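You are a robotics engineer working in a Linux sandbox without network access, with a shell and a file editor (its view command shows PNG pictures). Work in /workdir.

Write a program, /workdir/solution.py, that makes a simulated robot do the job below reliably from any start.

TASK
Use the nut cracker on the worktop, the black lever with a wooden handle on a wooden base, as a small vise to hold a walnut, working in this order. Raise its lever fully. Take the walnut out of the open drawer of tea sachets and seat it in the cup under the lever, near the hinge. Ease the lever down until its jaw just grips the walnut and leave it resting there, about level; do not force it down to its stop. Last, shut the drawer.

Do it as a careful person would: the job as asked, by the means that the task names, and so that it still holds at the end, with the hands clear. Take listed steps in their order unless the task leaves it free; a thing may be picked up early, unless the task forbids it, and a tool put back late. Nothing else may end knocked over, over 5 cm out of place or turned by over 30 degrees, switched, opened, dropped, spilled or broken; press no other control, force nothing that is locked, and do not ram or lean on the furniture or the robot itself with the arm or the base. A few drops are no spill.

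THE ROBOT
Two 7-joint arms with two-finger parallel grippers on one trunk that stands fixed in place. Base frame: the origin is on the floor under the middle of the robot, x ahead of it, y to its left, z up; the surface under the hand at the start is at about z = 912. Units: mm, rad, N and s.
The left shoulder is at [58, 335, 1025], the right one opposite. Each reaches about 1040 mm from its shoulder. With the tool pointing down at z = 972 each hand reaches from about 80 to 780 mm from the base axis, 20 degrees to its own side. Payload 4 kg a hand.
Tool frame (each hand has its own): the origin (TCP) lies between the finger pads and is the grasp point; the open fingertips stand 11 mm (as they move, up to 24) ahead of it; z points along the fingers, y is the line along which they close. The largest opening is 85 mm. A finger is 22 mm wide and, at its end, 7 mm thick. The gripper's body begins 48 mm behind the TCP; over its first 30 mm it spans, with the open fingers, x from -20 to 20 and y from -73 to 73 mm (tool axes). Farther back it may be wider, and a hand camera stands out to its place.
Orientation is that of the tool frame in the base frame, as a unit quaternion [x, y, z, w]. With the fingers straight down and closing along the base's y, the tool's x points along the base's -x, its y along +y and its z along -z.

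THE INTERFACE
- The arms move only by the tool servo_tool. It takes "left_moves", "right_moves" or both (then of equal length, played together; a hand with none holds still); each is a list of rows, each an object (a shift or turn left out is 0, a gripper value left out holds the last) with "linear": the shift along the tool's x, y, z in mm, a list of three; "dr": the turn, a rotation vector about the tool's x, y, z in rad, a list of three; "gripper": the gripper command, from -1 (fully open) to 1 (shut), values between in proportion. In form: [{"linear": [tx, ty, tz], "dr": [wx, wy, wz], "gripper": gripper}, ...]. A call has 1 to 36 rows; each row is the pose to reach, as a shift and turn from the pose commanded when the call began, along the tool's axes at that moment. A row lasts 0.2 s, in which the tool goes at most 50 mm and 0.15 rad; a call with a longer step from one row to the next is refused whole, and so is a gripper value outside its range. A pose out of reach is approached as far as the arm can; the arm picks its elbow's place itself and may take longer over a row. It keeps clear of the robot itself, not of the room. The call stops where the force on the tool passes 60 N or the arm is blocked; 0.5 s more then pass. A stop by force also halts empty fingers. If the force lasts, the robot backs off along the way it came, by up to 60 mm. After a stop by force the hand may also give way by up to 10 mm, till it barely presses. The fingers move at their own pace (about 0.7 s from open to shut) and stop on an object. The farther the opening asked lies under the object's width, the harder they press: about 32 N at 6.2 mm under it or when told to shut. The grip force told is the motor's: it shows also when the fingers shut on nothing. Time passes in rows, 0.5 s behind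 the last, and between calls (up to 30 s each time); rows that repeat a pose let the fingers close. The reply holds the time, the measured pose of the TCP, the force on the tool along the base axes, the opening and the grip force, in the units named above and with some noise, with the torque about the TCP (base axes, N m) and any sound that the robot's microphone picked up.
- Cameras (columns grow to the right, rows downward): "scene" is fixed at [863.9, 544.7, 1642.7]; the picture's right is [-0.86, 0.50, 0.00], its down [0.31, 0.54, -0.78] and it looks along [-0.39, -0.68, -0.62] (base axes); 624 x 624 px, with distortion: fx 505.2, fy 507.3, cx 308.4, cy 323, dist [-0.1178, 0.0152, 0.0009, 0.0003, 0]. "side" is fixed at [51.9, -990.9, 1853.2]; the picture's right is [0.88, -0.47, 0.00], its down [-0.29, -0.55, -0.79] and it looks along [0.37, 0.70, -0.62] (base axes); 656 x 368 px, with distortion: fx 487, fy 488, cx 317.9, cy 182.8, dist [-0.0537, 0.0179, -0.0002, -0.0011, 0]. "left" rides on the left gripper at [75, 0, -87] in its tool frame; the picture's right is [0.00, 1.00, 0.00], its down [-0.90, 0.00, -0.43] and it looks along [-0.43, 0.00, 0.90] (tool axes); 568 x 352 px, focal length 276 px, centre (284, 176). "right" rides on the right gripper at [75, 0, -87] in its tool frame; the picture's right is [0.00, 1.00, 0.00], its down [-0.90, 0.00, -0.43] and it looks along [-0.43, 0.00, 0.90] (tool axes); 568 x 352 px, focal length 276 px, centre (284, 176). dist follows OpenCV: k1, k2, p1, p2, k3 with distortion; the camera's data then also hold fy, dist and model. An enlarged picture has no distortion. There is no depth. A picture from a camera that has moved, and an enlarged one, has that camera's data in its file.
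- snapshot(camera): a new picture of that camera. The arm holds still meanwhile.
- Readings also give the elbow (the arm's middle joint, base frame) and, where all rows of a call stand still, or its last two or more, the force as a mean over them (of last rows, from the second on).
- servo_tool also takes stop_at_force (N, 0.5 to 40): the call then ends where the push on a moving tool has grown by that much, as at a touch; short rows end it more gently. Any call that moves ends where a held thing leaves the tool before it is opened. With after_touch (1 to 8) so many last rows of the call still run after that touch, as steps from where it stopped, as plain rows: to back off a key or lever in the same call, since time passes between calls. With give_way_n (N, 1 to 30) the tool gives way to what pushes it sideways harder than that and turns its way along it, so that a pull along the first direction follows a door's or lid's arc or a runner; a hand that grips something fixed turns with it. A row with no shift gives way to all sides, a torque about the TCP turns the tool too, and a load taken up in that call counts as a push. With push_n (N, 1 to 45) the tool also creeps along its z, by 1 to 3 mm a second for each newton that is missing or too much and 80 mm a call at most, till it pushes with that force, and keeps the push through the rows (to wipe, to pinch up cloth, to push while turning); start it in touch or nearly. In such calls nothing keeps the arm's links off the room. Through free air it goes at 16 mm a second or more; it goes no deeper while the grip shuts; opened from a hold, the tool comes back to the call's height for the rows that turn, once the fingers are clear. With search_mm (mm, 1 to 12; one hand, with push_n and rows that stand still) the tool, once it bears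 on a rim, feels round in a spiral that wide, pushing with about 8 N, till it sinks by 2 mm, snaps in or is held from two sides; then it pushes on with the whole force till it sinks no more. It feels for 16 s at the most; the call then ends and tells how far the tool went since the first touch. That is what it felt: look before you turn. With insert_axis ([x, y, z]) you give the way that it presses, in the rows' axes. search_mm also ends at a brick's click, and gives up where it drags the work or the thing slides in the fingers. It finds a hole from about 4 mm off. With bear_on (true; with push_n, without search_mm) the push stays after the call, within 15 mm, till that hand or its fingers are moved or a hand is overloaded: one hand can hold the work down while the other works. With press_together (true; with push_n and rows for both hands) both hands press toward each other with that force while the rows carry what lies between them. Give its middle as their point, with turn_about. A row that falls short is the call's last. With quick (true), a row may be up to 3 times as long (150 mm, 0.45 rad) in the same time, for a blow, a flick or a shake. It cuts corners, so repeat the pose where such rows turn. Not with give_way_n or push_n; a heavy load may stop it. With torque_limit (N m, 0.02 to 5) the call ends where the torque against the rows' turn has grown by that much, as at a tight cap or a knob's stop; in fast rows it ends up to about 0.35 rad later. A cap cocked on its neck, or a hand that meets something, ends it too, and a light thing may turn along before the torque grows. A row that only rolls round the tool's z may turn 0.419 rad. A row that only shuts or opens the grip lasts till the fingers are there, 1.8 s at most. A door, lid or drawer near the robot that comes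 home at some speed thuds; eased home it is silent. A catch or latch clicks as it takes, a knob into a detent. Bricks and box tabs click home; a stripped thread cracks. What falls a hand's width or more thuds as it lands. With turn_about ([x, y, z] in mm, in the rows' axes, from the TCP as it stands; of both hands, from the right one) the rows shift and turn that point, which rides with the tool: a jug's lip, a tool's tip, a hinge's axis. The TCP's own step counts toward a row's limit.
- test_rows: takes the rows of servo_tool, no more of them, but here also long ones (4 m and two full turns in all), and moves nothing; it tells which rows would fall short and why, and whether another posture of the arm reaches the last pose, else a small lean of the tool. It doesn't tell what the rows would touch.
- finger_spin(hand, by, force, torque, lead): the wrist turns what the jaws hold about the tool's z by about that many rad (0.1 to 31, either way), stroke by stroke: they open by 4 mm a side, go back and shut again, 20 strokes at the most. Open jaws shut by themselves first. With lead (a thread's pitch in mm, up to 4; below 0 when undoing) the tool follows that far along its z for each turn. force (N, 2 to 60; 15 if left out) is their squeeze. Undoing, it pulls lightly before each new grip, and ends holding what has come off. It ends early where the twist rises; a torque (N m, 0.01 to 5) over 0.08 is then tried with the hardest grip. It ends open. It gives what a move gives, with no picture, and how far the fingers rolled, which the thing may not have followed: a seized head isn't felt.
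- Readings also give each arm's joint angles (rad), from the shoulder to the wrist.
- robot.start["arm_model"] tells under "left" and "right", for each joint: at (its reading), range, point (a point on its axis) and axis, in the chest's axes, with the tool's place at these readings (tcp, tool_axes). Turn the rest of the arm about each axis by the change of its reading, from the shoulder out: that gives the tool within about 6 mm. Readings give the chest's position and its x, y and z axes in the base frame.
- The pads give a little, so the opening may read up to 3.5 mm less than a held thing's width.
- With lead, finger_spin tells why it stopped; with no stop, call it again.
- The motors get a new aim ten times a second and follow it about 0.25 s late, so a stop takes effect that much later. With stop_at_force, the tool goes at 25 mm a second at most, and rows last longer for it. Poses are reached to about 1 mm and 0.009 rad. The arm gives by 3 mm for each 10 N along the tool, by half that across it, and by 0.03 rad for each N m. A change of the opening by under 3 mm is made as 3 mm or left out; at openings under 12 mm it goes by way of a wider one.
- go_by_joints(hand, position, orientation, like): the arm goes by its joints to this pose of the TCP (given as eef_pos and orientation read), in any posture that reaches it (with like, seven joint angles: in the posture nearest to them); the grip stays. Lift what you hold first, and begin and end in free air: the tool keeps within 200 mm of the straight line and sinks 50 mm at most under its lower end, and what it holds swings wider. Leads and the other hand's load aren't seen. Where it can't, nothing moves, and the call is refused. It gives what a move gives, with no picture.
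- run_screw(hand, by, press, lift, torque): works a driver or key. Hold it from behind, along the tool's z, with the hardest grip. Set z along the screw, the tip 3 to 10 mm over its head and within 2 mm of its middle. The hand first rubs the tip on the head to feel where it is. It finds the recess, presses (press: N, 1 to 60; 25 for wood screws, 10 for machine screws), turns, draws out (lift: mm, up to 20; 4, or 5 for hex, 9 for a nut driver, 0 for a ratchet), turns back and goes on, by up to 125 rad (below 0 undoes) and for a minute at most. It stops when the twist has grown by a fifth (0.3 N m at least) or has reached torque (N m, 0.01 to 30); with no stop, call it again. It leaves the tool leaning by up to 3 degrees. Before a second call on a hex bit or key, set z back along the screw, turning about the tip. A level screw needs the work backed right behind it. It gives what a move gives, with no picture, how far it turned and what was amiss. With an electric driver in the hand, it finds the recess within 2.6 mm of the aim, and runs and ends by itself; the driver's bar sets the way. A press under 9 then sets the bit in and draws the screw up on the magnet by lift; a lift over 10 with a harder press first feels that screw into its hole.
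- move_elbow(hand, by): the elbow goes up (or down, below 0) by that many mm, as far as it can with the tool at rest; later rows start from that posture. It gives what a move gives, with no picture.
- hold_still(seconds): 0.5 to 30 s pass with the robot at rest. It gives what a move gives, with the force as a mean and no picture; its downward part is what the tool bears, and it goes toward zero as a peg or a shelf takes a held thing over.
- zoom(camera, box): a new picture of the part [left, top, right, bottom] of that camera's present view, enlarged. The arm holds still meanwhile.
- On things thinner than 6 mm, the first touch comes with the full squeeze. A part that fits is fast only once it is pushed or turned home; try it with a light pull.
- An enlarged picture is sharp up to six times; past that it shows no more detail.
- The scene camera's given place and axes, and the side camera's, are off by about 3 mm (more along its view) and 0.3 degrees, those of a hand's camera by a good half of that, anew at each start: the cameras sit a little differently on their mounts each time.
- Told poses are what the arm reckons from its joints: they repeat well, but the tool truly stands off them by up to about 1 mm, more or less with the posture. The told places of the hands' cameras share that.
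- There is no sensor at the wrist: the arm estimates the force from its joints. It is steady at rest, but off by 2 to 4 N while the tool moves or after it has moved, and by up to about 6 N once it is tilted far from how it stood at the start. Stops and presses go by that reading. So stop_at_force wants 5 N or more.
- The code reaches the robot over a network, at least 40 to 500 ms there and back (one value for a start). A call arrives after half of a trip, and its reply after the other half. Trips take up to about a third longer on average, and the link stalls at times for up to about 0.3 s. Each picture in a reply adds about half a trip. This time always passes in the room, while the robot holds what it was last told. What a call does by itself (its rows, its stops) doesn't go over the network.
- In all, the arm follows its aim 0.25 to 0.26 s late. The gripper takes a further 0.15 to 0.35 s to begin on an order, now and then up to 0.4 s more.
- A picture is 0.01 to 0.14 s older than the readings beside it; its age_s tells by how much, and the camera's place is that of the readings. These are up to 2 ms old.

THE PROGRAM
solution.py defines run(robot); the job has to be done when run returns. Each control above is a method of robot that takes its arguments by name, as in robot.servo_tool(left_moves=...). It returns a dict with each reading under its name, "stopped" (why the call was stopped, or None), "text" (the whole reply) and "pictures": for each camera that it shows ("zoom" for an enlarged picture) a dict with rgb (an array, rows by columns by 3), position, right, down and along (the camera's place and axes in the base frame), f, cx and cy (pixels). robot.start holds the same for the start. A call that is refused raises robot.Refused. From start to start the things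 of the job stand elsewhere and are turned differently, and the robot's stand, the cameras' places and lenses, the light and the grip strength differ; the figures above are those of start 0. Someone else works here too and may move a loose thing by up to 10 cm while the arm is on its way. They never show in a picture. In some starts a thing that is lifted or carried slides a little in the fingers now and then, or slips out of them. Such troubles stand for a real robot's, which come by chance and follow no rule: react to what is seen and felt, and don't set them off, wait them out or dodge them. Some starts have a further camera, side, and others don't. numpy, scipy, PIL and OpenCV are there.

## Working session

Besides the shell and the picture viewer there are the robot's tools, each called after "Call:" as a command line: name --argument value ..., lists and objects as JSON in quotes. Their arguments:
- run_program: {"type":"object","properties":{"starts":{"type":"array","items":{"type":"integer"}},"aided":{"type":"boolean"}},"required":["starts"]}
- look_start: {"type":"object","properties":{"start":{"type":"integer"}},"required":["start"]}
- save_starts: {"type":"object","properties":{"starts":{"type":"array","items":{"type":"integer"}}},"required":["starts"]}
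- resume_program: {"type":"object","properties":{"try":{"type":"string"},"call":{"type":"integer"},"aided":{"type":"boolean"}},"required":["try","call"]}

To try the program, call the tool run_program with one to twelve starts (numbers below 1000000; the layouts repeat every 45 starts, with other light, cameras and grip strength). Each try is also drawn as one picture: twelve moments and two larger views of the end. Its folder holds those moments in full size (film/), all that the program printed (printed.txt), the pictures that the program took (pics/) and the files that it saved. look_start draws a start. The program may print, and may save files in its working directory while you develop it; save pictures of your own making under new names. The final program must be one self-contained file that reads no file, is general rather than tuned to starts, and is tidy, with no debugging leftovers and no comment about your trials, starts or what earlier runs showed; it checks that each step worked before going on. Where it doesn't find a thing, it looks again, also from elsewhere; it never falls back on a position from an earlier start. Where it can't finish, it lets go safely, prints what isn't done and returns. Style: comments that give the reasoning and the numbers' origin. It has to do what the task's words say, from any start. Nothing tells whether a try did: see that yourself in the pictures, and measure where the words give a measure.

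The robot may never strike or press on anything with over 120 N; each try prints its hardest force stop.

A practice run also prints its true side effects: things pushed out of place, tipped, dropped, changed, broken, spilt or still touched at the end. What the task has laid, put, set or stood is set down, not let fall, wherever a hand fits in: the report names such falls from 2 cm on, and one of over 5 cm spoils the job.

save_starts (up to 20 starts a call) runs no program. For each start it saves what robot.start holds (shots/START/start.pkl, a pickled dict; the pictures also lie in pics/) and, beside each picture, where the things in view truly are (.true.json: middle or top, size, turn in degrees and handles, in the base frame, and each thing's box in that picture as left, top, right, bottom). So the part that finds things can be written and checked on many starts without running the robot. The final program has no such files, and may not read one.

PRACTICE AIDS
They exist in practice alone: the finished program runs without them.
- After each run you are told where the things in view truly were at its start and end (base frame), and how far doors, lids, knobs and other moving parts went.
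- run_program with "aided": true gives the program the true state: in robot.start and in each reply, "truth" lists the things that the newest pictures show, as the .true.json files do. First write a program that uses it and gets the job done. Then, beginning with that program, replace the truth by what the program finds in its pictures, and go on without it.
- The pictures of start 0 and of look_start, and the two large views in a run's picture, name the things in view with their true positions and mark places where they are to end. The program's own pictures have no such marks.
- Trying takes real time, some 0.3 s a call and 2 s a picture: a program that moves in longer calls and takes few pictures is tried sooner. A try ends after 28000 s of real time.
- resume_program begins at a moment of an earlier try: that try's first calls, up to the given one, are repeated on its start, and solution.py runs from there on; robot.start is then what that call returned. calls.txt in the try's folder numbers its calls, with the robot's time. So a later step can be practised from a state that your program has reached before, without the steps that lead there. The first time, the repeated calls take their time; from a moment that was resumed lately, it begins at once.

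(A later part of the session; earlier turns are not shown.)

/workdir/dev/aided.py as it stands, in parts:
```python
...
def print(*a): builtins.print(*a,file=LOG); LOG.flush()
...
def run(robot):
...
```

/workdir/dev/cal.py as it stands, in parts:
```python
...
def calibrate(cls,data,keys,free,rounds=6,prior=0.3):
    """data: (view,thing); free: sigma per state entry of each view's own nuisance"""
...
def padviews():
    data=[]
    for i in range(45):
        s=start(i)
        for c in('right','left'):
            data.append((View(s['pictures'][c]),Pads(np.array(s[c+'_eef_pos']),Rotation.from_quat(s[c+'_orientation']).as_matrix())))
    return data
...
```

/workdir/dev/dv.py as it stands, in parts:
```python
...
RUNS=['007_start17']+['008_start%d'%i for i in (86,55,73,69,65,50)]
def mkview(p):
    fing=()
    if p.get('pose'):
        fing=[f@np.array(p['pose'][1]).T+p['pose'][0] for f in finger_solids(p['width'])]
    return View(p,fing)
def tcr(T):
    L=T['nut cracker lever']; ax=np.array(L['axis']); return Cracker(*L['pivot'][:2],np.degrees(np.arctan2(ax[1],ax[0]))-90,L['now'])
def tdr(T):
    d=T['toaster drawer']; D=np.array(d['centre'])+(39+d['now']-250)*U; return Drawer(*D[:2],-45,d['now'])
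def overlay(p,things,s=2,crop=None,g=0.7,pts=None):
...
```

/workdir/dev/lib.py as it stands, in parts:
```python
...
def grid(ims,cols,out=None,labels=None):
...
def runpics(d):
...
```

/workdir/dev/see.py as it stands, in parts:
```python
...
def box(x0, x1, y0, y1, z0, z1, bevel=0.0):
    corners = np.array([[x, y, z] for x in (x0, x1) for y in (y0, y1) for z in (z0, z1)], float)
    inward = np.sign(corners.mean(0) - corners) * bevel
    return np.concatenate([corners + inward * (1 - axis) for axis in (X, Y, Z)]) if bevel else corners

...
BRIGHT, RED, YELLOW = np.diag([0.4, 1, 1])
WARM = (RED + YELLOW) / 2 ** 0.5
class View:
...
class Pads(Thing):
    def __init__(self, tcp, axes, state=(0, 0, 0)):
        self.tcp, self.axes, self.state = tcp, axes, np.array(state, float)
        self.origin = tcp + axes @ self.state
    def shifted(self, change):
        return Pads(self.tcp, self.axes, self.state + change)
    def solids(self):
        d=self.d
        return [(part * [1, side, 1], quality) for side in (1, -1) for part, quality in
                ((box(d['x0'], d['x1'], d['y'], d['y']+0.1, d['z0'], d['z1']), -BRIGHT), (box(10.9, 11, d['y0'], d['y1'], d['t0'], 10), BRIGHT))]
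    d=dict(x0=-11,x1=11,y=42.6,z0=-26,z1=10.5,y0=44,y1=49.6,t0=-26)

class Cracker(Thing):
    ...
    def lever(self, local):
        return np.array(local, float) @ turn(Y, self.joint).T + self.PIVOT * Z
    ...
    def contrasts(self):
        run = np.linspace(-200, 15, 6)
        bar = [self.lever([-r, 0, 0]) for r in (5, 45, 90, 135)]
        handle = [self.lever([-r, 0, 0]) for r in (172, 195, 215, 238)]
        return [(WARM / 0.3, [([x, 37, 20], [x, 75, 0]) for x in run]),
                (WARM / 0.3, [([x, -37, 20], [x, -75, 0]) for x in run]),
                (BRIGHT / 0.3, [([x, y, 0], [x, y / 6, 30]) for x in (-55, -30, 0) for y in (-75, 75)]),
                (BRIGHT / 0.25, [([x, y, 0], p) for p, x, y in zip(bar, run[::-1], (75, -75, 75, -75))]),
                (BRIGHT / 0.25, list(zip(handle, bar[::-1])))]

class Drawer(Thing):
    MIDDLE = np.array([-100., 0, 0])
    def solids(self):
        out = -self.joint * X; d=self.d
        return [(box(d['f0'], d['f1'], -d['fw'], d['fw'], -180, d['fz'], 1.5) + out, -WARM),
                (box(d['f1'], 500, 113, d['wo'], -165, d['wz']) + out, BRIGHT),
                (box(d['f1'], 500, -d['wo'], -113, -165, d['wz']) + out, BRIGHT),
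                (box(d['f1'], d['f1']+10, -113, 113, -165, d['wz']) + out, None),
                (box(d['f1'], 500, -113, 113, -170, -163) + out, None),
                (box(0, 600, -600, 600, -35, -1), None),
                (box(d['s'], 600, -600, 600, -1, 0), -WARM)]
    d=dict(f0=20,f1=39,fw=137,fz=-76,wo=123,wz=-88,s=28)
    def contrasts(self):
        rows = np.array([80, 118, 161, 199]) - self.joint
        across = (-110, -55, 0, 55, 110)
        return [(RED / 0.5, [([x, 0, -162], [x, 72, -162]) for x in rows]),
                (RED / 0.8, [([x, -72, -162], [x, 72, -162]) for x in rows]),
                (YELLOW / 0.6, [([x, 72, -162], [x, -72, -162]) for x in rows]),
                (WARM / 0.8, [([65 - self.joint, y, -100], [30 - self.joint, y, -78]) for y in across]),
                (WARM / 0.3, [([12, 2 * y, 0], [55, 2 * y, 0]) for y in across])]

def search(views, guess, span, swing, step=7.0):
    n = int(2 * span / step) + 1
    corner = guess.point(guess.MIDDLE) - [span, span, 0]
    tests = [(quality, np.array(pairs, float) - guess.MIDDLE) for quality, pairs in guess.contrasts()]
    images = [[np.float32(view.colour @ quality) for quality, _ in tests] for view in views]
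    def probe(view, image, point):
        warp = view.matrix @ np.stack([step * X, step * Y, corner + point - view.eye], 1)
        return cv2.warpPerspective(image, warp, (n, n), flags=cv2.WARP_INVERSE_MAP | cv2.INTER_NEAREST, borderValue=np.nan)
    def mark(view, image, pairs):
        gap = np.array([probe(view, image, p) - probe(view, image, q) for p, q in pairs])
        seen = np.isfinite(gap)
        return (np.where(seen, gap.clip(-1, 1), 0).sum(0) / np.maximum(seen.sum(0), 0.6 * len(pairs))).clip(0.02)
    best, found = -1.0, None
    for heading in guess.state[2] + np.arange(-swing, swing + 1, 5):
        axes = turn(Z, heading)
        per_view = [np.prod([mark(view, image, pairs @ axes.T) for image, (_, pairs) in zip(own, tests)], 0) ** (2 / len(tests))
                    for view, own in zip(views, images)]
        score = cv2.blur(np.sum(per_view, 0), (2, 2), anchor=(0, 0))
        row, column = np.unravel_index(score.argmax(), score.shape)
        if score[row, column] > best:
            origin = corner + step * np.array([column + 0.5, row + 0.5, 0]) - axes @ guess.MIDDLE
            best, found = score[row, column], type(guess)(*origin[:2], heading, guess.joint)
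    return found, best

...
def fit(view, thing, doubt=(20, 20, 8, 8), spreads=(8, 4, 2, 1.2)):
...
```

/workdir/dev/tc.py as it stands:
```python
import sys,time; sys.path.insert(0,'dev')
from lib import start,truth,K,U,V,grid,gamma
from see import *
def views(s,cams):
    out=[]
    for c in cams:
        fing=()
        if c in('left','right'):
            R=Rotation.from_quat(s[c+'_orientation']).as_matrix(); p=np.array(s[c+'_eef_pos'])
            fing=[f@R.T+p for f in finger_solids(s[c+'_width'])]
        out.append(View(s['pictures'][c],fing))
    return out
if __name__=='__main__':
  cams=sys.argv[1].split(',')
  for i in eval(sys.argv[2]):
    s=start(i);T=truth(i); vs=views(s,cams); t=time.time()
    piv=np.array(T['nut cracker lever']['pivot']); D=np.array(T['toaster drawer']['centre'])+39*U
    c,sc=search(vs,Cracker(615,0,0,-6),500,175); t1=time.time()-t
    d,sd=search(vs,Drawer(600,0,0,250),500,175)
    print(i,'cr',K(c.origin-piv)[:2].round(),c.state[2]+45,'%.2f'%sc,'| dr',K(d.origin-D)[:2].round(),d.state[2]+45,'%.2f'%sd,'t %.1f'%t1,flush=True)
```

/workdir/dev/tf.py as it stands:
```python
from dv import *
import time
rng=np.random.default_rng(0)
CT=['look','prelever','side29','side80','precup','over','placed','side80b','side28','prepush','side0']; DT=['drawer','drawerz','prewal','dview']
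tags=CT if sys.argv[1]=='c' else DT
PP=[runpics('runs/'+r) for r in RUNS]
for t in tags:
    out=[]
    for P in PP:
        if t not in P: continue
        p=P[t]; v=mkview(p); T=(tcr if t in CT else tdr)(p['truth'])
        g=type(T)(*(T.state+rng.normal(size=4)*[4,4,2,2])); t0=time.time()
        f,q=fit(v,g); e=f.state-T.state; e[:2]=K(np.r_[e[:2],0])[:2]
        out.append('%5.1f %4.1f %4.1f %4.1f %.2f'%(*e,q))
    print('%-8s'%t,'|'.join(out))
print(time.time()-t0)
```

```bash
cd /workdir; cat > dev/t3.py <<'E'
from cal import *
Pads.d.update(x0=-10.6,x1=11,y=42.7,z0=-27.3,z1=10,y0=43.6,y1=49.4,t0=-26.6)
for sp in((8,4,2,1.2),(5,2.5,1.2),(3,1.2)):
  print(sp)
  for r in RUNS:
    P=runpics('runs/'+r); out=[]
    for t in('look','side29','side80','side0','drawer'):
        p=P[t]
        if p['width']>84.5:
            f,q=fit(View(p),Pads(np.array(p['pose'][0]),np.array(p['pose'][1])),(1,1,1),sp); out.append('%4.1f %4.1f %4.1f %.2f'%(*f.state,q))
    print(r,' | '.join(out))
P=runpics('runs/008_start69'); ims=[]
for t in('look','side29'):
    p=P[t]; v=View(p); f,q=fit(v,Pads(np.array(p['pose'][0]),np.array(p['pose'][1])),(1,1,1)); p=dict(p,pose=None)
    ims.append(overlay(p,[f],4,(80,190,490,352)))
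P=runpics('runs/008_start65')
for t in('look','side29'):
    p=P[t]; v=View(p); f,q=fit(v,Pads(np.array(p['pose'][0]),np.array(p['pose'][1])),(1,1,1)); p=dict(p,pose=None)
    ims.append(overlay(p,[f],4,(80,190,490,352)))
ims=[np.hstack([i[:,:480],i[:,-480:]]) for i in ims]
grid(ims,2,'dev/o.png')
E
python3 dev/t3.py
```

```text
(8, 4, 2, 1.2)
007_start17 -0.7 -0.9 -1.4 0.88 | -0.2 -1.0 -1.3 0.92
008_start86  0.2  0.6 -0.3 0.89 | -0.1  1.0  0.0 0.79 | -0.5  0.8  0.0 0.81 | -0.2  1.2 -0.1 0.77 | 10.7  0.6 -0.6 0.46
008_start55  0.3 -1.5 -0.5 0.84 |  0.4 -1.1 -4.0 0.81 | -0.2 -0.9  0.2 0.88 |  0.1 -1.2 -3.8 0.81 |  1.2 -0.9 -0.4 0.84
008_start73  2.5  2.2  0.4 0.88 |  1.8  2.4  0.6 0.80 |  2.0  2.6  0.7 0.78 |  2.1  2.4  0.7 0.82 | 11.9  1.6  0.3 0.49
008_start69 -0.7 -0.2 -2.6 0.92 | -0.8 -0.0 -7.3 0.72 | -1.0 -0.1 -6.6 0.71 | -0.7 -0.0 -7.3 0.72 | 10.4  0.9 -2.8 0.40
008_start65  2.9  0.4  0.0 0.84 |  2.9  0.3 -4.5 0.75 |  2.9  0.0 -4.3 0.77 |  2.8  0.1 -4.4 0.74 |  3.0  0.6 -1.1 0.82
008_start50  0.2 -2.1  0.3 0.90 |  0.2 -1.7  0.7 0.80 |  0.4 -2.3  1.0 0.83 |  0.2 -1.6  1.0 0.81 |  1.0 -1.0 -0.2 0.84
(5, 2.5, 1.2)
007_start17 -0.7 -0.9 -1.4 0.88 | -0.2 -1.0 -1.3 0.92
008_start86  0.2  0.6 -0.3 0.89 | -0.1  1.0 -0.3 0.79 | -0.5  0.8 -0.3 0.81 | -0.2  1.1 -0.5 0.78 |  0.9  0.6 -0.3 0.81
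008_start55  0.3 -1.5 -0.5 0.84 |  0.4 -1.1 -3.7 0.81 | -0.3 -0.9 -0.1 0.88 |  0.1 -1.2 -3.6 0.81 |  1.1 -0.9 -0.5 0.84
008_start73  2.5  2.2  0.4 0.88 |  1.7  2.4  0.2 0.80 |  2.0  2.5  0.1 0.80 |  2.1  2.4  0.2 0.81 |  2.3  2.0  0.5 0.78
008_start69 -0.7 -0.2 -2.6 0.92 | -0.7 -0.0 -7.1 0.72 | -1.0 -0.3 -5.0 0.79 | -0.6 -0.1 -7.0 0.71 |  0.2  0.7 -2.5 0.85
008_start65  2.9  0.4 -0.0 0.84 |  3.0  0.3 -4.4 0.75 |  2.9  0.0 -4.1 0.79 |  2.8  0.1 -4.4 0.74 |  3.0  0.6 -1.1 0.82
008_start50  0.2 -2.1  0.3 0.90 |  0.2 -1.7  0.7 0.80 |  0.4 -2.2  1.0 0.83 |  0.2 -1.6  1.0 0.81 |  1.0 -1.0 -0.2 0.84
(3, 1.2)
007_start17 -0.7 -0.9 -1.4 0.88 | -0.2 -1.0 -1.3 0.92
008_start86  0.2  0.6 -0.3 0.89 | -0.1  1.0 -0.2 0.79 | -0.5  0.8 -0.2 0.81 | -0.2  1.2 -0.3 0.77 |  0.9  0.6 -0.3 0.81
008_start55  0.3 -1.5 -0.5 0.84 |  0.2 -0.9 -0.6 0.86 | -0.3 -0.9 -0.1 0.88 | -0.0 -1.0 -0.5 0.85 |  1.1 -0.9 -0.5 0.84
008_start73  2.5  2.2  0.4 0.88 |  1.8  2.4  0.6 0.80 |  2.0  2.6  0.7 0.79 |  2.1  2.4  0.6 0.82 |  2.3  2.0  0.5 0.78
008_start69 -0.7 -0.2 -2.6 0.92 | -0.8 -0.0 -2.4 0.81 | -1.2 -0.0 -2.1 0.83 | -0.7 -0.0 -2.4 0.79 |  0.2  0.7 -2.5 0.85
008_start65  2.9  0.4 -0.0 0.85 |  3.0  0.3 -4.5 0.75 |  2.9  0.0 -4.2 0.77 |  2.8  0.1 -4.5 0.74 |  3.0  0.6 -1.1 0.82
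008_start50  0.3 -2.1  0.3 0.90 |  0.2 -1.7  0.6 0.80 |  0.4 -2.3  1.0 0.83 |  0.2 -1.6  1.0 0.81 |  1.0 -0.9 -0.2 0.84
```

View /workdir/dev/o.png

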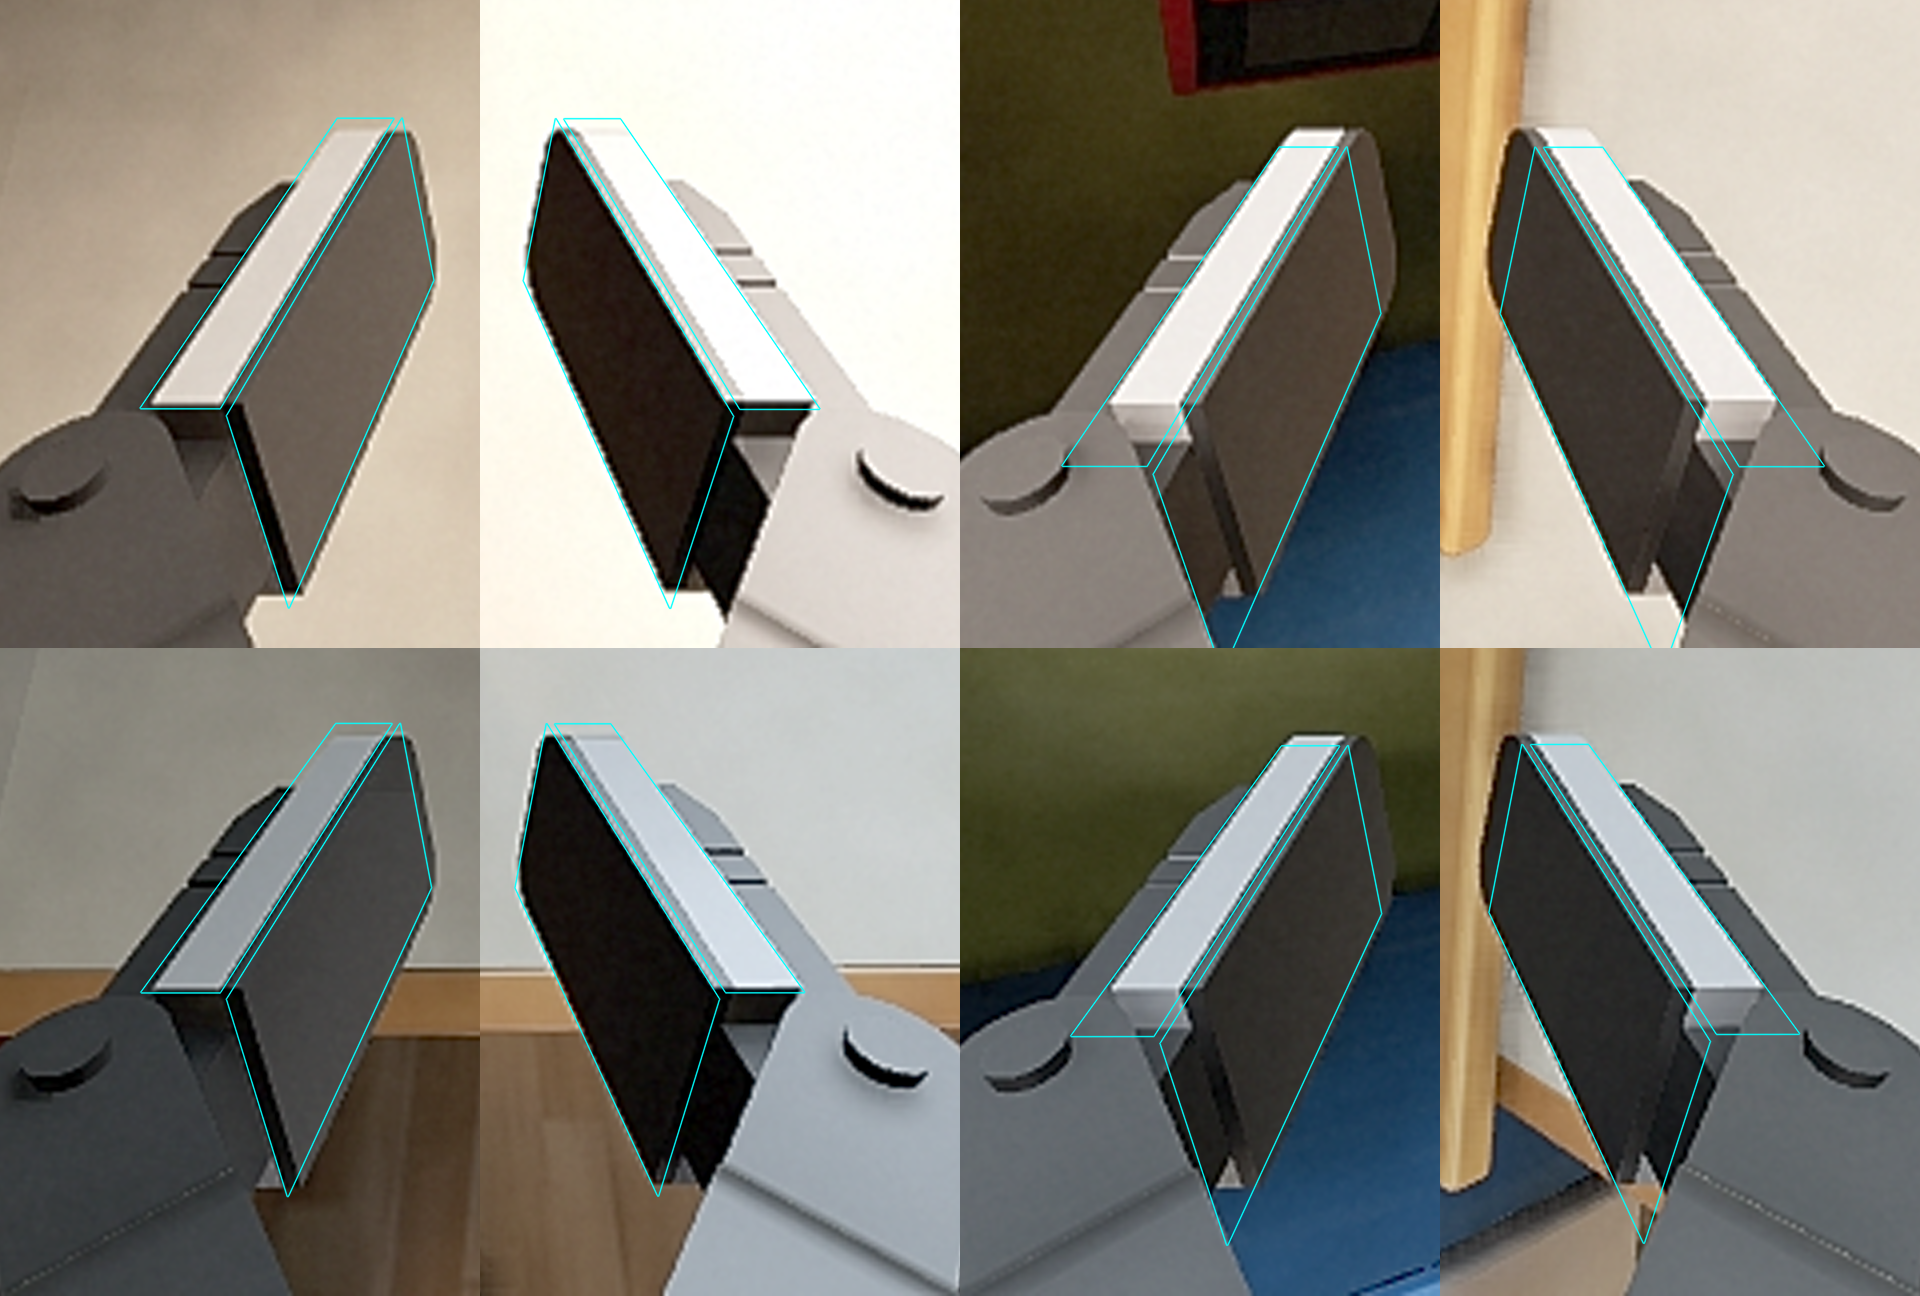

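```bash
cd /workdir; python3 - <<'E'
s=open('dev/see.py').read()
s=s.replace("d=dict(x0=-11,x1=11,y=42.6,z0=-26,z1=10.5,y0=44,y1=49.6,t0=-26)","d=dict(x0=-10.6,x1=11,y=42.7,z0=-27.3,z1=10,y0=43.6,y1=49.4,t0=-26.6)")
open('dev/see.py','w').write(s)
s=open('dev/dv.py').read()
s=s.replace("def tcr(T):",'''def calrun(r):
    P=runpics('runs/'+r); p=P['look']
    f,q=fit(View(p),Pads(np.array(p['pose'][0]),np.array(p['pose'][1])),(1,1,1),(5,2.5,1.2))
    for p in P.values():
        if p.get('pose'): p['position']=p['position']-np.array(p['pose'][1])@(f.state-BIAS)
    return P
BIAS=np.zeros(3)
def tcr(T):''')
open('dev/dv.py','w').write(s)
E
sed -i "s/PP=\[runpics('runs\/'+r) for r in RUNS\]/PP=[calrun(r) for r in RUNS]/" dev/tf.py
cat > dev/t3.py <<'E'
from cal import *
E=[]
for v,t in padviews()[::2]:
    f,q=fit(v,t,(1,1,1),(5,2.5,1.2)); E.append(np.r_[f.state,q])
E=np.array(E); print(E.mean(0).round(2),E.std(0).round(2),E.min(0).round(1),E.max(0).round(1))
PP=[calrun(r) for r in RUNS]
data=[(mkview(P[t]),tcr(P[t]['truth'])) for P in PP for t in ['look','prelever','side29','side80','precup','over','placed','side80b','side28','prepush','side0'] if t in P]
calibrate(Cracker,data,list(Cracker.d),(0.8,0.8,0.15,0.1),prior=1)
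data=[(mkview(P[t]),tdr(P[t]['truth'])) for P in PP for t in ['drawer','drawerz','prewal','dview'] if t in P]
calibrate(Drawer,data,list(Drawer.d),(0.8,0.8,0.15,0.1),prior=0.3,rounds=10)
E
python3 dev/t3.py
```

```text
[ 0.67 -0.03 -0.96  0.85] [1.31 1.18 2.05 0.05] [-2.5 -2.3 -5.5  0.8] [3.8 3.3 3.8 1. ]
{'hr': 12.7, 'h0': -251.8, 'h1': -152.3, 'b0': -261.9, 'b1': 31.5, 'bw': 49.3, 'bz': 19.2, 'c0': -65.9, 'c1': -17.6, 'cw': 20.9, 'cz': 32.7, 'k0': -16.2, 'k1': 14.9, 'ki': 14.3, 'ko': 21.2, 'kz': 75.1, 'lw': 10.5, 'l0': -7.4, 'l1': 6.3}
{'f0': 24.8, 'f1': 44.3, 'fw': 138.6, 'fz': -75.4, 'wo': 122.5, 'wz': -96.4, 's': 31.7}
```

```bash
cd /workdir; sed -i "s/d=dict(x0=-10.6,x1=11,y=42.7,z0=-27.3,z1=10,y0=43.6,y1=49.4,t0=-26.6)/d=dict(x0=-10,x1=11.6,y=42.7,z0=-28,z1=9.2,y0=43.6,y1=49.4,t0=-27.4)/; s/box(10.9, 11, d\['y0'\], d\['y1'\], d\['t0'\], 10)/box(11.5, 11.6, d['y0'], d['y1'], d['t0'], 9.2)/" dev/see.py; python3 dev/t3.py
```

```text
[ 0.07 -0.03 -0.22  0.85] [1.31 1.18 2.05 0.05] [-3.1 -2.3 -4.8  0.8] [3.2 3.3 4.5 1. ]
{'hr': 12.7, 'h0': -252.1, 'h1': -152.2, 'b0': -262.1, 'b1': 32.0, 'bw': 49.5, 'bz': 19.0, 'c0': -65.8, 'c1': -17.6, 'cw': 21.0, 'cz': 32.3, 'k0': -15.9, 'k1': 15.3, 'ki': 14.3, 'ko': 21.4, 'kz': 75.1, 'lw': 10.5, 'l0': -7.2, 'l1': 6.4}
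{'f0': 24.5, 'f1': 44.1, 'fw': 139.0, 'fz': -75.1, 'wo': 122.8, 'wz': -96.1, 's': 32.5}
```

```bash
cd /workdir; python3 - <<'E'
s=open('dev/see.py').read()
import re
s=re.sub(r"d=dict\(hr=.*\)","d=dict(hr=12.6,h0=-252,h1=-152,b0=-262,b1=32,bw=49.5,bz=19,c0=-66,c1=-23,cw=21,cz=32,k0=-16,k1=15.5,ki=14,ko=21.5,kz=75,lw=10.5,l0=-7,l1=7)",s)
s=re.sub(r"d=dict\(f0=.*\)","d=dict(f0=20.5,f1=40,fw=139,fz=-75,wo=123,wz=-96,s=28.5)",s)
s=s.replace("box(0, 600, -600, 600, -35, -1)","box(0, 600, -600, 600, -38, -1)")
open('dev/see.py','w').write(s)
E
sed -i 's/(39+d/(43+d/; s/P=runpics(.runs\/.+RUNS\[int(sys.argv\[1\])\])/P=calrun(RUNS[int(sys.argv[1])])/' dev/dv.py; sed -i 's/+39\*U/+43*U/' dev/tc.py; python3 dev/tf.py c; python3 dev/tf.py d; python3 dev/dv.py 2 drawer,dview,prewal,shut
```

```text
look      -1.2  0.3 -0.0  0.3 0.96|  2.2 -2.2 -0.3  0.8 0.96| -1.9 -0.4 -0.1  0.3 0.93|  1.3  0.5  0.3  1.4 0.95| -0.1  1.1  0.5  0.1 0.94|  1.1  0.5  0.3  0.4 0.95|  1.0  1.5  0.2  0.4 0.98
prelever  -1.4 -0.4 -0.0 -0.1 0.96| -2.0 -2.8 -0.4  1.4 0.93| -0.4 -0.5  0.0 -0.7 0.94| -3.5  0.5  0.2  1.6 0.94|  3.2  1.3  0.4 -1.2 0.90|  1.3  1.2  0.4 -0.8 0.93|  0.4  1.5  0.3 -0.2 0.97
side29    -1.2  0.0 -0.6 -0.0 0.94| -0.9 -1.8 -0.2 -0.1 0.95| -0.7 -0.8 -0.3  0.2 0.92| -0.5 -0.3  0.9 -0.2 0.93|  0.6  1.1  0.3 -0.0 0.95|  0.5  0.5  0.2 -0.1 0.95| -0.1  1.7  0.3 -0.1 0.94
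side80    -0.7  0.3 -0.5  0.3 0.86| -0.6 -2.0  0.3  0.0 0.94| -1.4 -0.6 -0.5  0.3 0.94|  0.1 -0.4  1.0 -0.7 0.87| -0.3  1.6  0.0 -0.0 0.86|  0.1  1.2 -0.1 -0.1 0.95|  0.7  1.7  0.1 -0.2 0.92
precup     0.2 -0.7 -0.7 -5.1 0.93|  1.9 -1.9 -0.2  0.5 0.97|  0.1 -0.8 -0.4 -61.8 0.86| -0.5  0.3  0.3 -16.8 0.91|  2.0  1.0  0.7 -46.2 0.59|  1.0  1.1  0.9 -5.1 0.97|  1.3 -0.2  0.1 -3.8 0.97
over       0.6 -0.6 -0.1 -0.8 0.85|  2.2 -1.6 -0.5 -1.4 0.95|  0.4 -1.0 -0.7 -0.5 0.90|  0.0  0.0  0.4 -0.3 0.84|  0.3  0.3 -0.7 -1.0 0.88|  0.5  0.3  0.1 -1.8 0.92|  1.3 -0.7  0.1 -1.4 0.94
placed    -0.4 -0.7 -0.8  0.5 0.87|  1.6 -1.5 -0.1  0.6 0.96| -0.5 -0.9 -1.1  0.9 0.94|  2.0  0.4  1.2 -0.7 0.85| -0.1  0.3  0.1 -0.4 0.92|  0.9  0.3 -0.1 -1.2 0.91|  0.6 -0.5 -0.1 -0.2 0.95
side80b   -0.8  0.3 -0.8  0.3 0.83| -0.2 -2.3  0.2  0.0 0.92| -1.0 -0.5 -0.6  0.2 0.92| -0.8 -0.3  0.8 -0.4 0.84|  0.1  1.3 -0.1 -0.1 0.84|  0.6  0.7 -0.2  9.9 0.74|  0.4  1.2  0.1 -0.3 0.93
side28    -0.7  0.0 -0.9 -0.3 0.89| -1.2 -2.3  0.0  0.1 0.93| -1.4 -0.8 -0.4  0.0 0.93| -1.1 -0.1  0.9 -0.3 0.89| -0.1  1.6 -0.0 -0.0 0.94|  0.6  1.2  0.2 -0.0 0.92|  0.3  1.2  0.3 -0.0 0.91
prepush   -1.3 -0.2 -0.5  0.4 0.93|  0.6 -2.1 -0.2 -0.0 0.92| -1.6 -0.5 -0.4  0.4 0.94| -1.2  0.4  0.4  0.4 0.92| -0.1  1.7  0.2 -0.4 0.92|  0.8  0.7  0.1 -0.6 0.90|  0.3  0.8  0.0 -0.1 0.93
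side0     -0.7 -0.2 -0.4 -0.2 0.87| -1.0 -2.7 -0.6 -0.4 0.88| -1.0 -0.7 -0.5 -0.1 0.92| -0.6 -0.4  0.8 -0.1 0.89|  0.0  1.6 -0.0 -0.3 0.89|  0.4  1.2  0.1  0.1 0.92|  0.3  0.6 -0.1 -0.2 0.88
0.05677199363708496
drawer    -0.8 -0.7 -0.3  0.3 1.00|  1.2 -1.1 -0.2  0.9 0.92| -0.3 -1.3 -0.3  0.0 0.93| -0.8 -1.8  0.4  0.0 0.93|  0.8  0.3  0.1  0.4 0.94| -0.4  0.2  0.2 -2.6 0.96| -0.2 -0.1  0.2  1.1 0.93
drawerz   -1.9 -0.7 -2.0 -0.4 0.00|  1.1 -0.5 -0.2  0.2 0.94| -0.2 -1.0 -0.4 -0.1 0.94| -1.0 -1.4  0.2 -0.6 0.93|  1.3  0.9  0.0  0.2 0.94| -0.5  0.0 -0.3  0.3 0.90| -0.4  0.4 -0.0  0.0 0.95
prewal    -1.8 -0.5 -0.4 -1.2 0.95|  2.6  1.6 -0.5 -1.0 0.99|  0.1  0.0 -0.3 -3.3 0.97|-20.2 -0.7 -0.0 -25.1 0.93| -1.3  0.0 -0.3 -1.6 0.93|  0.9  0.9  0.2  4.0 1.00|  0.1  0.1 -0.1  1.4 0.89
dview     -3.8 -1.4 -0.1 -1.9 0.98|  2.3 -0.5 -0.1  1.2 0.96| -0.9 -1.4 -0.1 -0.7 0.98| -1.3 -1.3  0.4 -0.6 0.96|  2.1  0.3  0.2  1.4 0.98| -0.0  0.6  0.2  0.5 0.98| -1.2  0.3  0.2 -0.8 0.98
0.05281186103820801
```

View /workdir/dev/o.png

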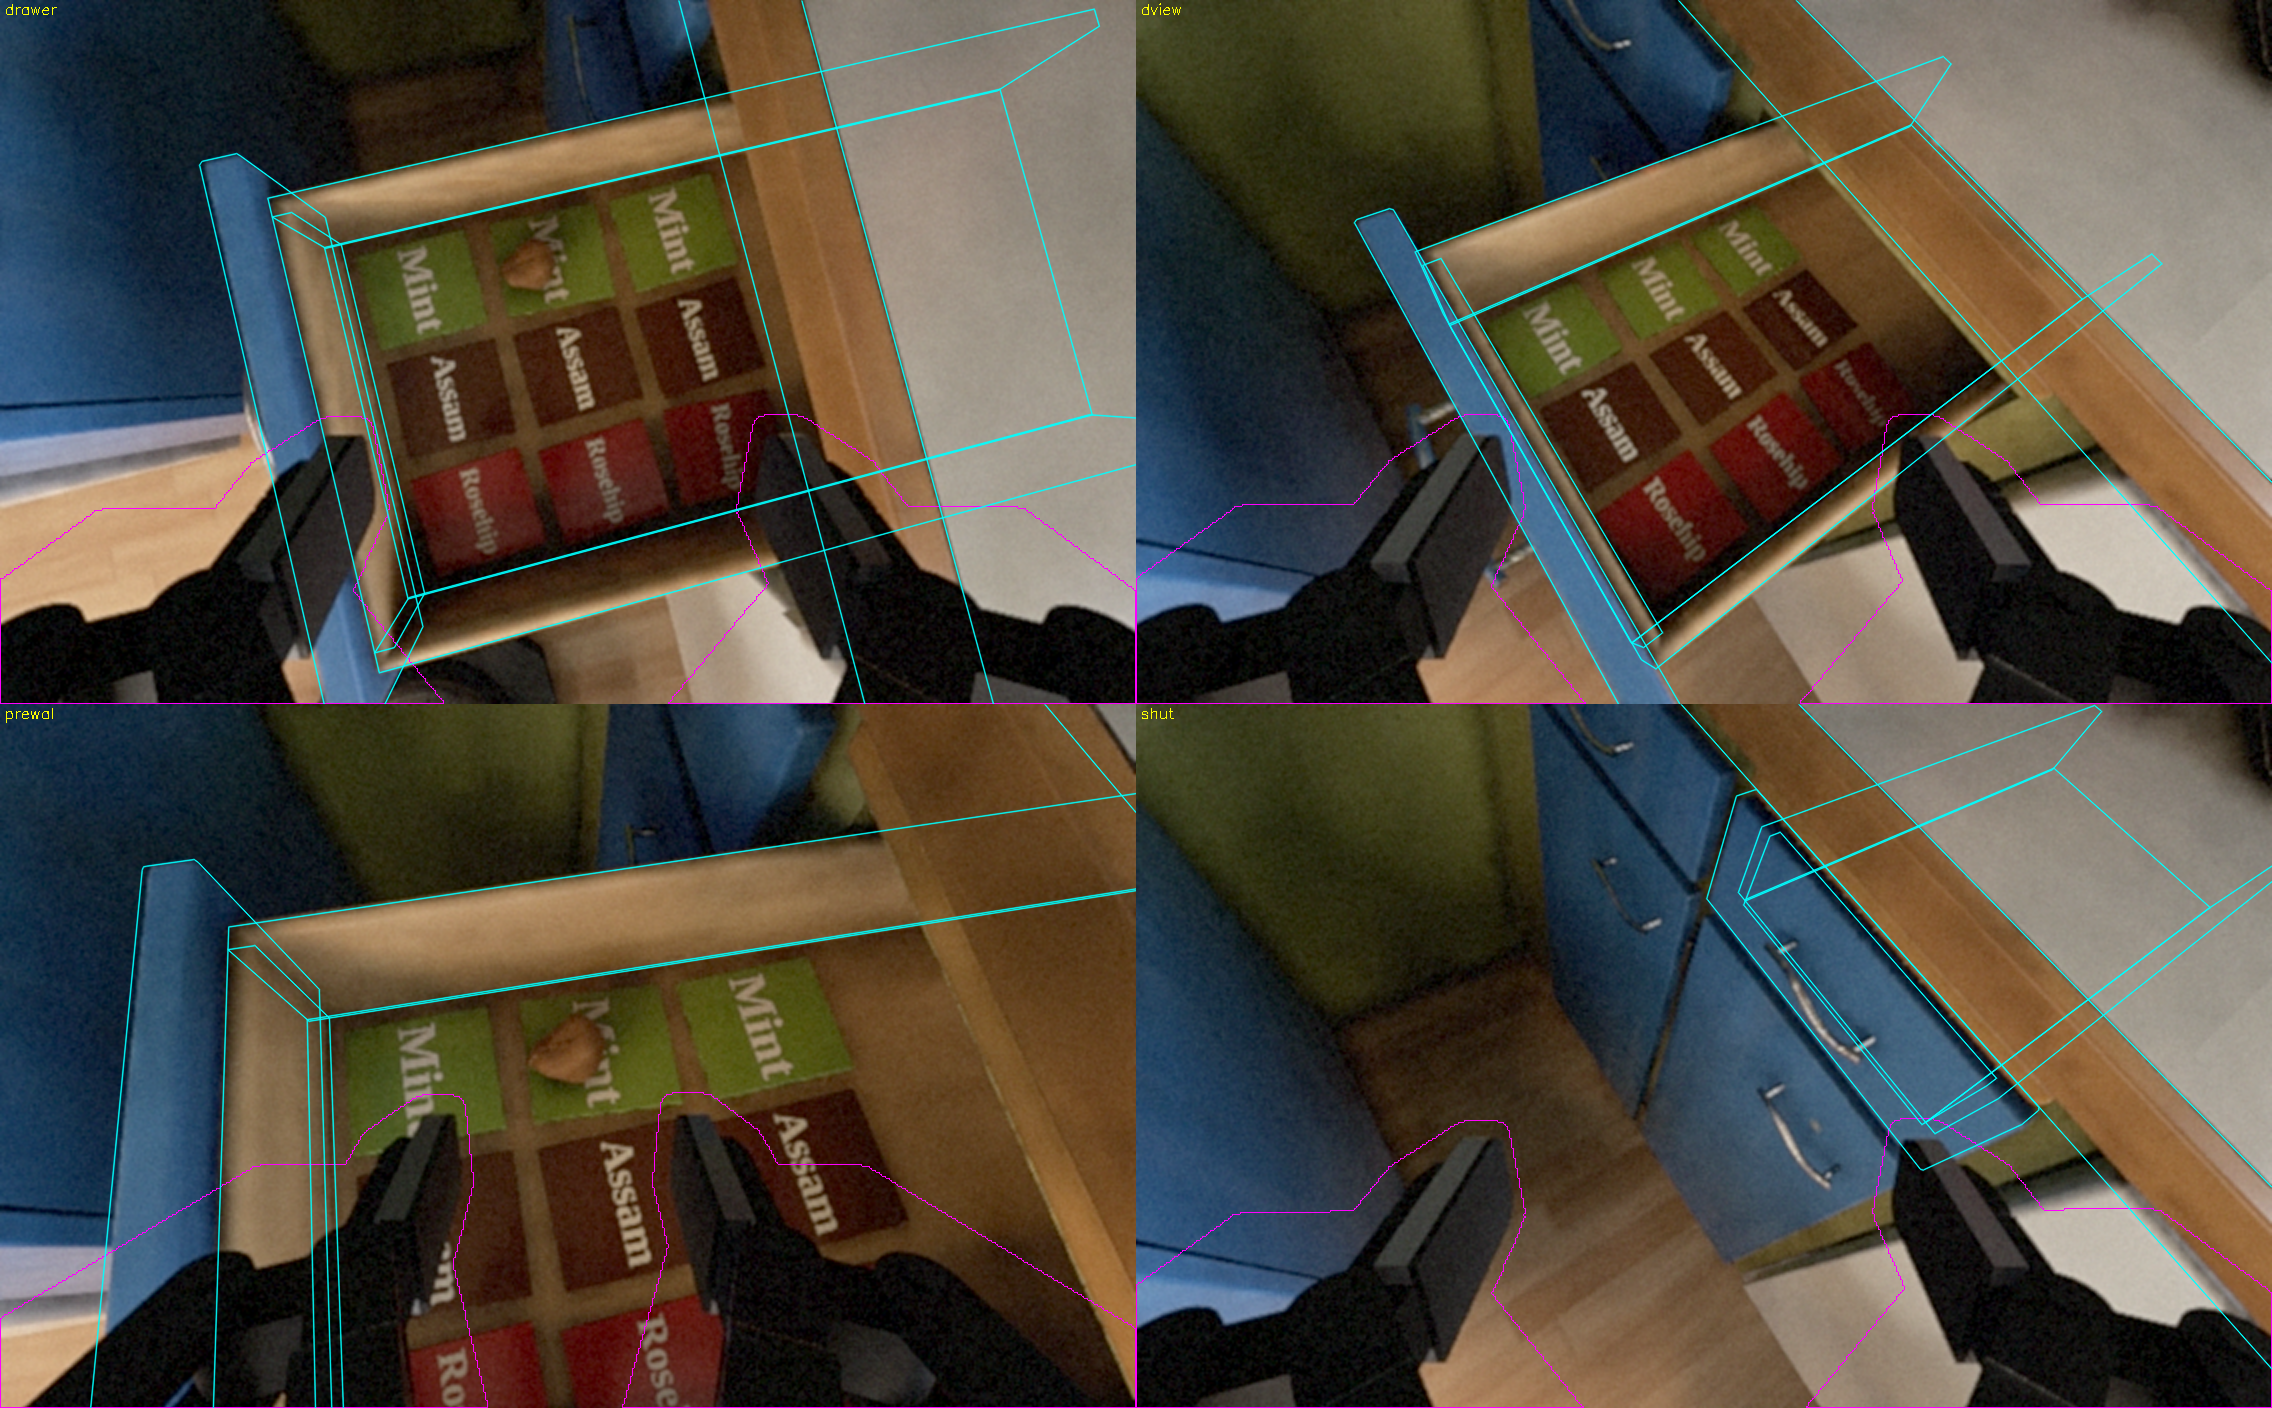

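```bash
cd /workdir; python3 - <<'E'
s=open('dev/see.py').read()
i=s.index("        run = np.linspace(-200"); j=s.index("class Drawer")
s=s[:i]+'''        run = np.linspace(-200, 15, 6)
        bar = [self.lever([-r, 0, 0]) for r in (0, 45, 90, 135)]
        handle = [self.lever([-r, 0, 0]) for r in (170, 192, 214, 236)]
        return [(WARM / 0.35, [([x, 38, 19], [x, 75, 0]) for x in run]),
                (WARM / 0.35, [([x, -38, 19], [x, -75, 0]) for x in run]),
                (WARM / 0.35, [([18, y, 19], [x, y, 0]) for x in (55, 80) for y in (-38, 38)]),
                (BRIGHT / 0.35, [([x, y, 0], [x, y / 6, 30]) for x in (-55, -30, 0) for y in (-75, 75)]),
                (BRIGHT / 0.35, [([x, y, 0], p) for p, x, y in zip(bar, run[::-1], (75, -75, 75, -75))]),
                (BRIGHT / 0.35, list(zip(handle, bar[::-1])))]

'''+s[j:]
i=s.index("        rows = np.array([80"); j=s.index("def search")
s=s[:i]+'''        rows = np.array([72, 118, 153, 199]) - self.joint
        across = (-120, -60, 0, 60, 120)
        return [(RED / 0.6, [([x, 15, -162], [x, 57, -162]) for x in rows]),
                (RED / 0.8, [([x, -57, -162], [x, 85, -162]) for x in rows]),
                (YELLOW / 0.7, [([x, 72, -162], [x, -72, -162]) for x in rows]),
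                (WARM / 1.0, [([60 - self.joint, y * 0.8, -96], [30 - self.joint, y, -78]) for y in across]),
                (WARM / 0.3, [([16, 3 * y, 0], [50, 3 * y, 0]) for y in across])]

'''+s[j:]
open('dev/see.py','w').write(s)
E
(python3 dev/tc.py scene,right,left "range(0,23)" > /tmp/a.txt & python3 dev/tc.py scene,right,left "range(23,45)" > /tmp/b.txt; wait); cat /tmp/a.txt /tmp/b.txt
```

```text
0 cr [-17.   5.] 0.0 1.24 | dr [-0.  6.] 0.0 2.24 t 1.8
1 cr [-320. -150.] 105.0 0.55 | dr [-5.  1.] 0.0 1.10 t 1.8
2 cr [-299. -225.] -80.0 0.67 | dr [ -0. -14.] 0.0 1.07 t 1.8
3 cr [-26.   5.] 0.0 0.77 | dr [-5. 11.] 0.0 0.71 t 1.8
4 cr [-4.  6.] 0.0 1.08 | dr [-0. -4.] 0.0 1.39 t 1.7
5 cr [-10.   6.] 0.0 0.90 | dr [-5. -9.] 0.0 1.40 t 1.8
6 cr [-11.  12.] 5.0 1.01 | dr [-0.  6.] 0.0 1.68 t 1.9
7 cr [-2. 10.] 5.0 1.24 | dr [-0.  6.] 0.0 1.73 t 2.0
8 cr [-7. 11.] 5.0 1.37 | dr [-5.  1.] 0.0 1.36 t 1.7
9 cr [3. 6.] 0.0 1.20 | dr [ 5. 11.] 0.0 1.03 t 1.7
10 cr [-1.  1.] 0.0 1.21 | dr [-5. -9.] 0.0 1.22 t 1.9
11 cr [-6.  3.] 5.0 1.34 | dr [-5.  1.] 0.0 1.44 t 1.8
12 cr [-1. 14.] 5.0 1.24 | dr [-0.  6.] 0.0 1.56 t 1.9
13 cr [-4.  5.] 0.0 1.32 | dr [ -0. -14.] 0.0 1.35 t 1.9
14 cr [3. 6.] 0.0 0.61 | dr [-0.  6.] 0.0 1.39 t 2.0
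15 cr [-6.  7.] 5.0 1.30 | dr [-0.  6.] 0.0 1.45 t 1.5
16 cr [-59.   1.] -10.0 0.81 | dr [-0.  6.] 0.0 1.56 t 1.5
17 cr [-2.  6.] 0.0 1.53 | dr [-0. -4.] 0.0 0.87 t 1.7
18 cr [-41.   1.] 0.0 0.92 | dr [-0.  6.] 0.0 1.49 t 1.8
19 cr [-1. -4.] 0.0 0.81 | dr [-5. -9.] 0.0 1.05 t 1.7
20 cr [4. 6.] 0.0 1.37 | dr [ 5. 11.] 0.0 1.23 t 1.8
21 cr [4. 9.] 5.0 1.15 | dr [ 5. -9.] 0.0 1.29 t 1.8
22 cr [-0.  6.] 0.0 1.03 | dr [-0.  6.] 0.0 1.67 t 1.5
23 cr [-424.  342.] 175.0 0.66 | dr [-5. -9.] 0.0 0.80 t 1.8
24 cr [-6. 11.] 5.0 1.00 | dr [-0. -4.] 0.0 1.54 t 1.7
25 cr [-42.   1.] 0.0 1.18 | dr [ 5. 11.] 0.0 1.50 t 1.7
26 cr [3. 6.] 0.0 0.92 | dr [-5. 11.] 0.0 0.99 t 1.8
27 cr [-1. 15.] 5.0 0.95 | dr [-0. -4.] 0.0 1.51 t 1.7
28 cr [-1. 18.] 5.0 1.30 | dr [-0.  6.] 0.0 1.52 t 1.7
29 cr [-1.  6.] 0.0 1.01 | dr [-5.  1.] 0.0 1.26 t 1.7
30 cr [-1.  4.] 0.0 1.09 | dr [-0.  6.] 0.0 1.69 t 1.7
31 cr [-1.  6.] 5.0 1.35 | dr [ -0. -14.] 0.0 1.35 t 1.8
32 cr [-6. 10.] 5.0 1.29 | dr [ 5. 11.] 0.0 1.56 t 1.8
33 cr [-34.  -4.] 0.0 0.61 | dr [-0. -4.] 0.0 1.60 t 1.8
34 cr [-1.  8.] 0.0 1.04 | dr [-5. 11.] 0.0 1.60 t 1.8
35 cr [-7.  5.] 0.0 1.09 | dr [ -0. -14.] 0.0 1.17 t 1.8
36 cr [-11.   2.] 0.0 1.29 | dr [-0. -4.] 0.0 1.08 t 1.7
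37 cr [-2.  6.] 0.0 0.99 | dr [-0.  6.] 0.0 1.53 t 1.7
38 cr [-36.   4.] 0.0 0.95 | dr [-0. -4.] 0.0 1.50 t 1.7
39 cr [-1.  2.] 0.0 0.85 | dr [-0.  6.] 0.0 1.88 t 1.5
40 cr [4. 7.] 5.0 1.23 | dr [-0.  6.] 0.0 2.45 t 1.5
41 cr [-41.  18.] 5.0 0.86 | dr [-0.  6.] 0.0 1.62 t 1.8
42 cr [-12.   1.] 0.0 1.21 | dr [5. 1.] 0.0 1.77 t 1.8
43 cr [-293.  321.] 0.0 0.58 | dr [ -1. -23.] -5.0 0.77 t 1.7
44 cr [-38.   1.] 0.0 0.86 | dr [-0. -4.] 0.0 1.32 t 1.8
```

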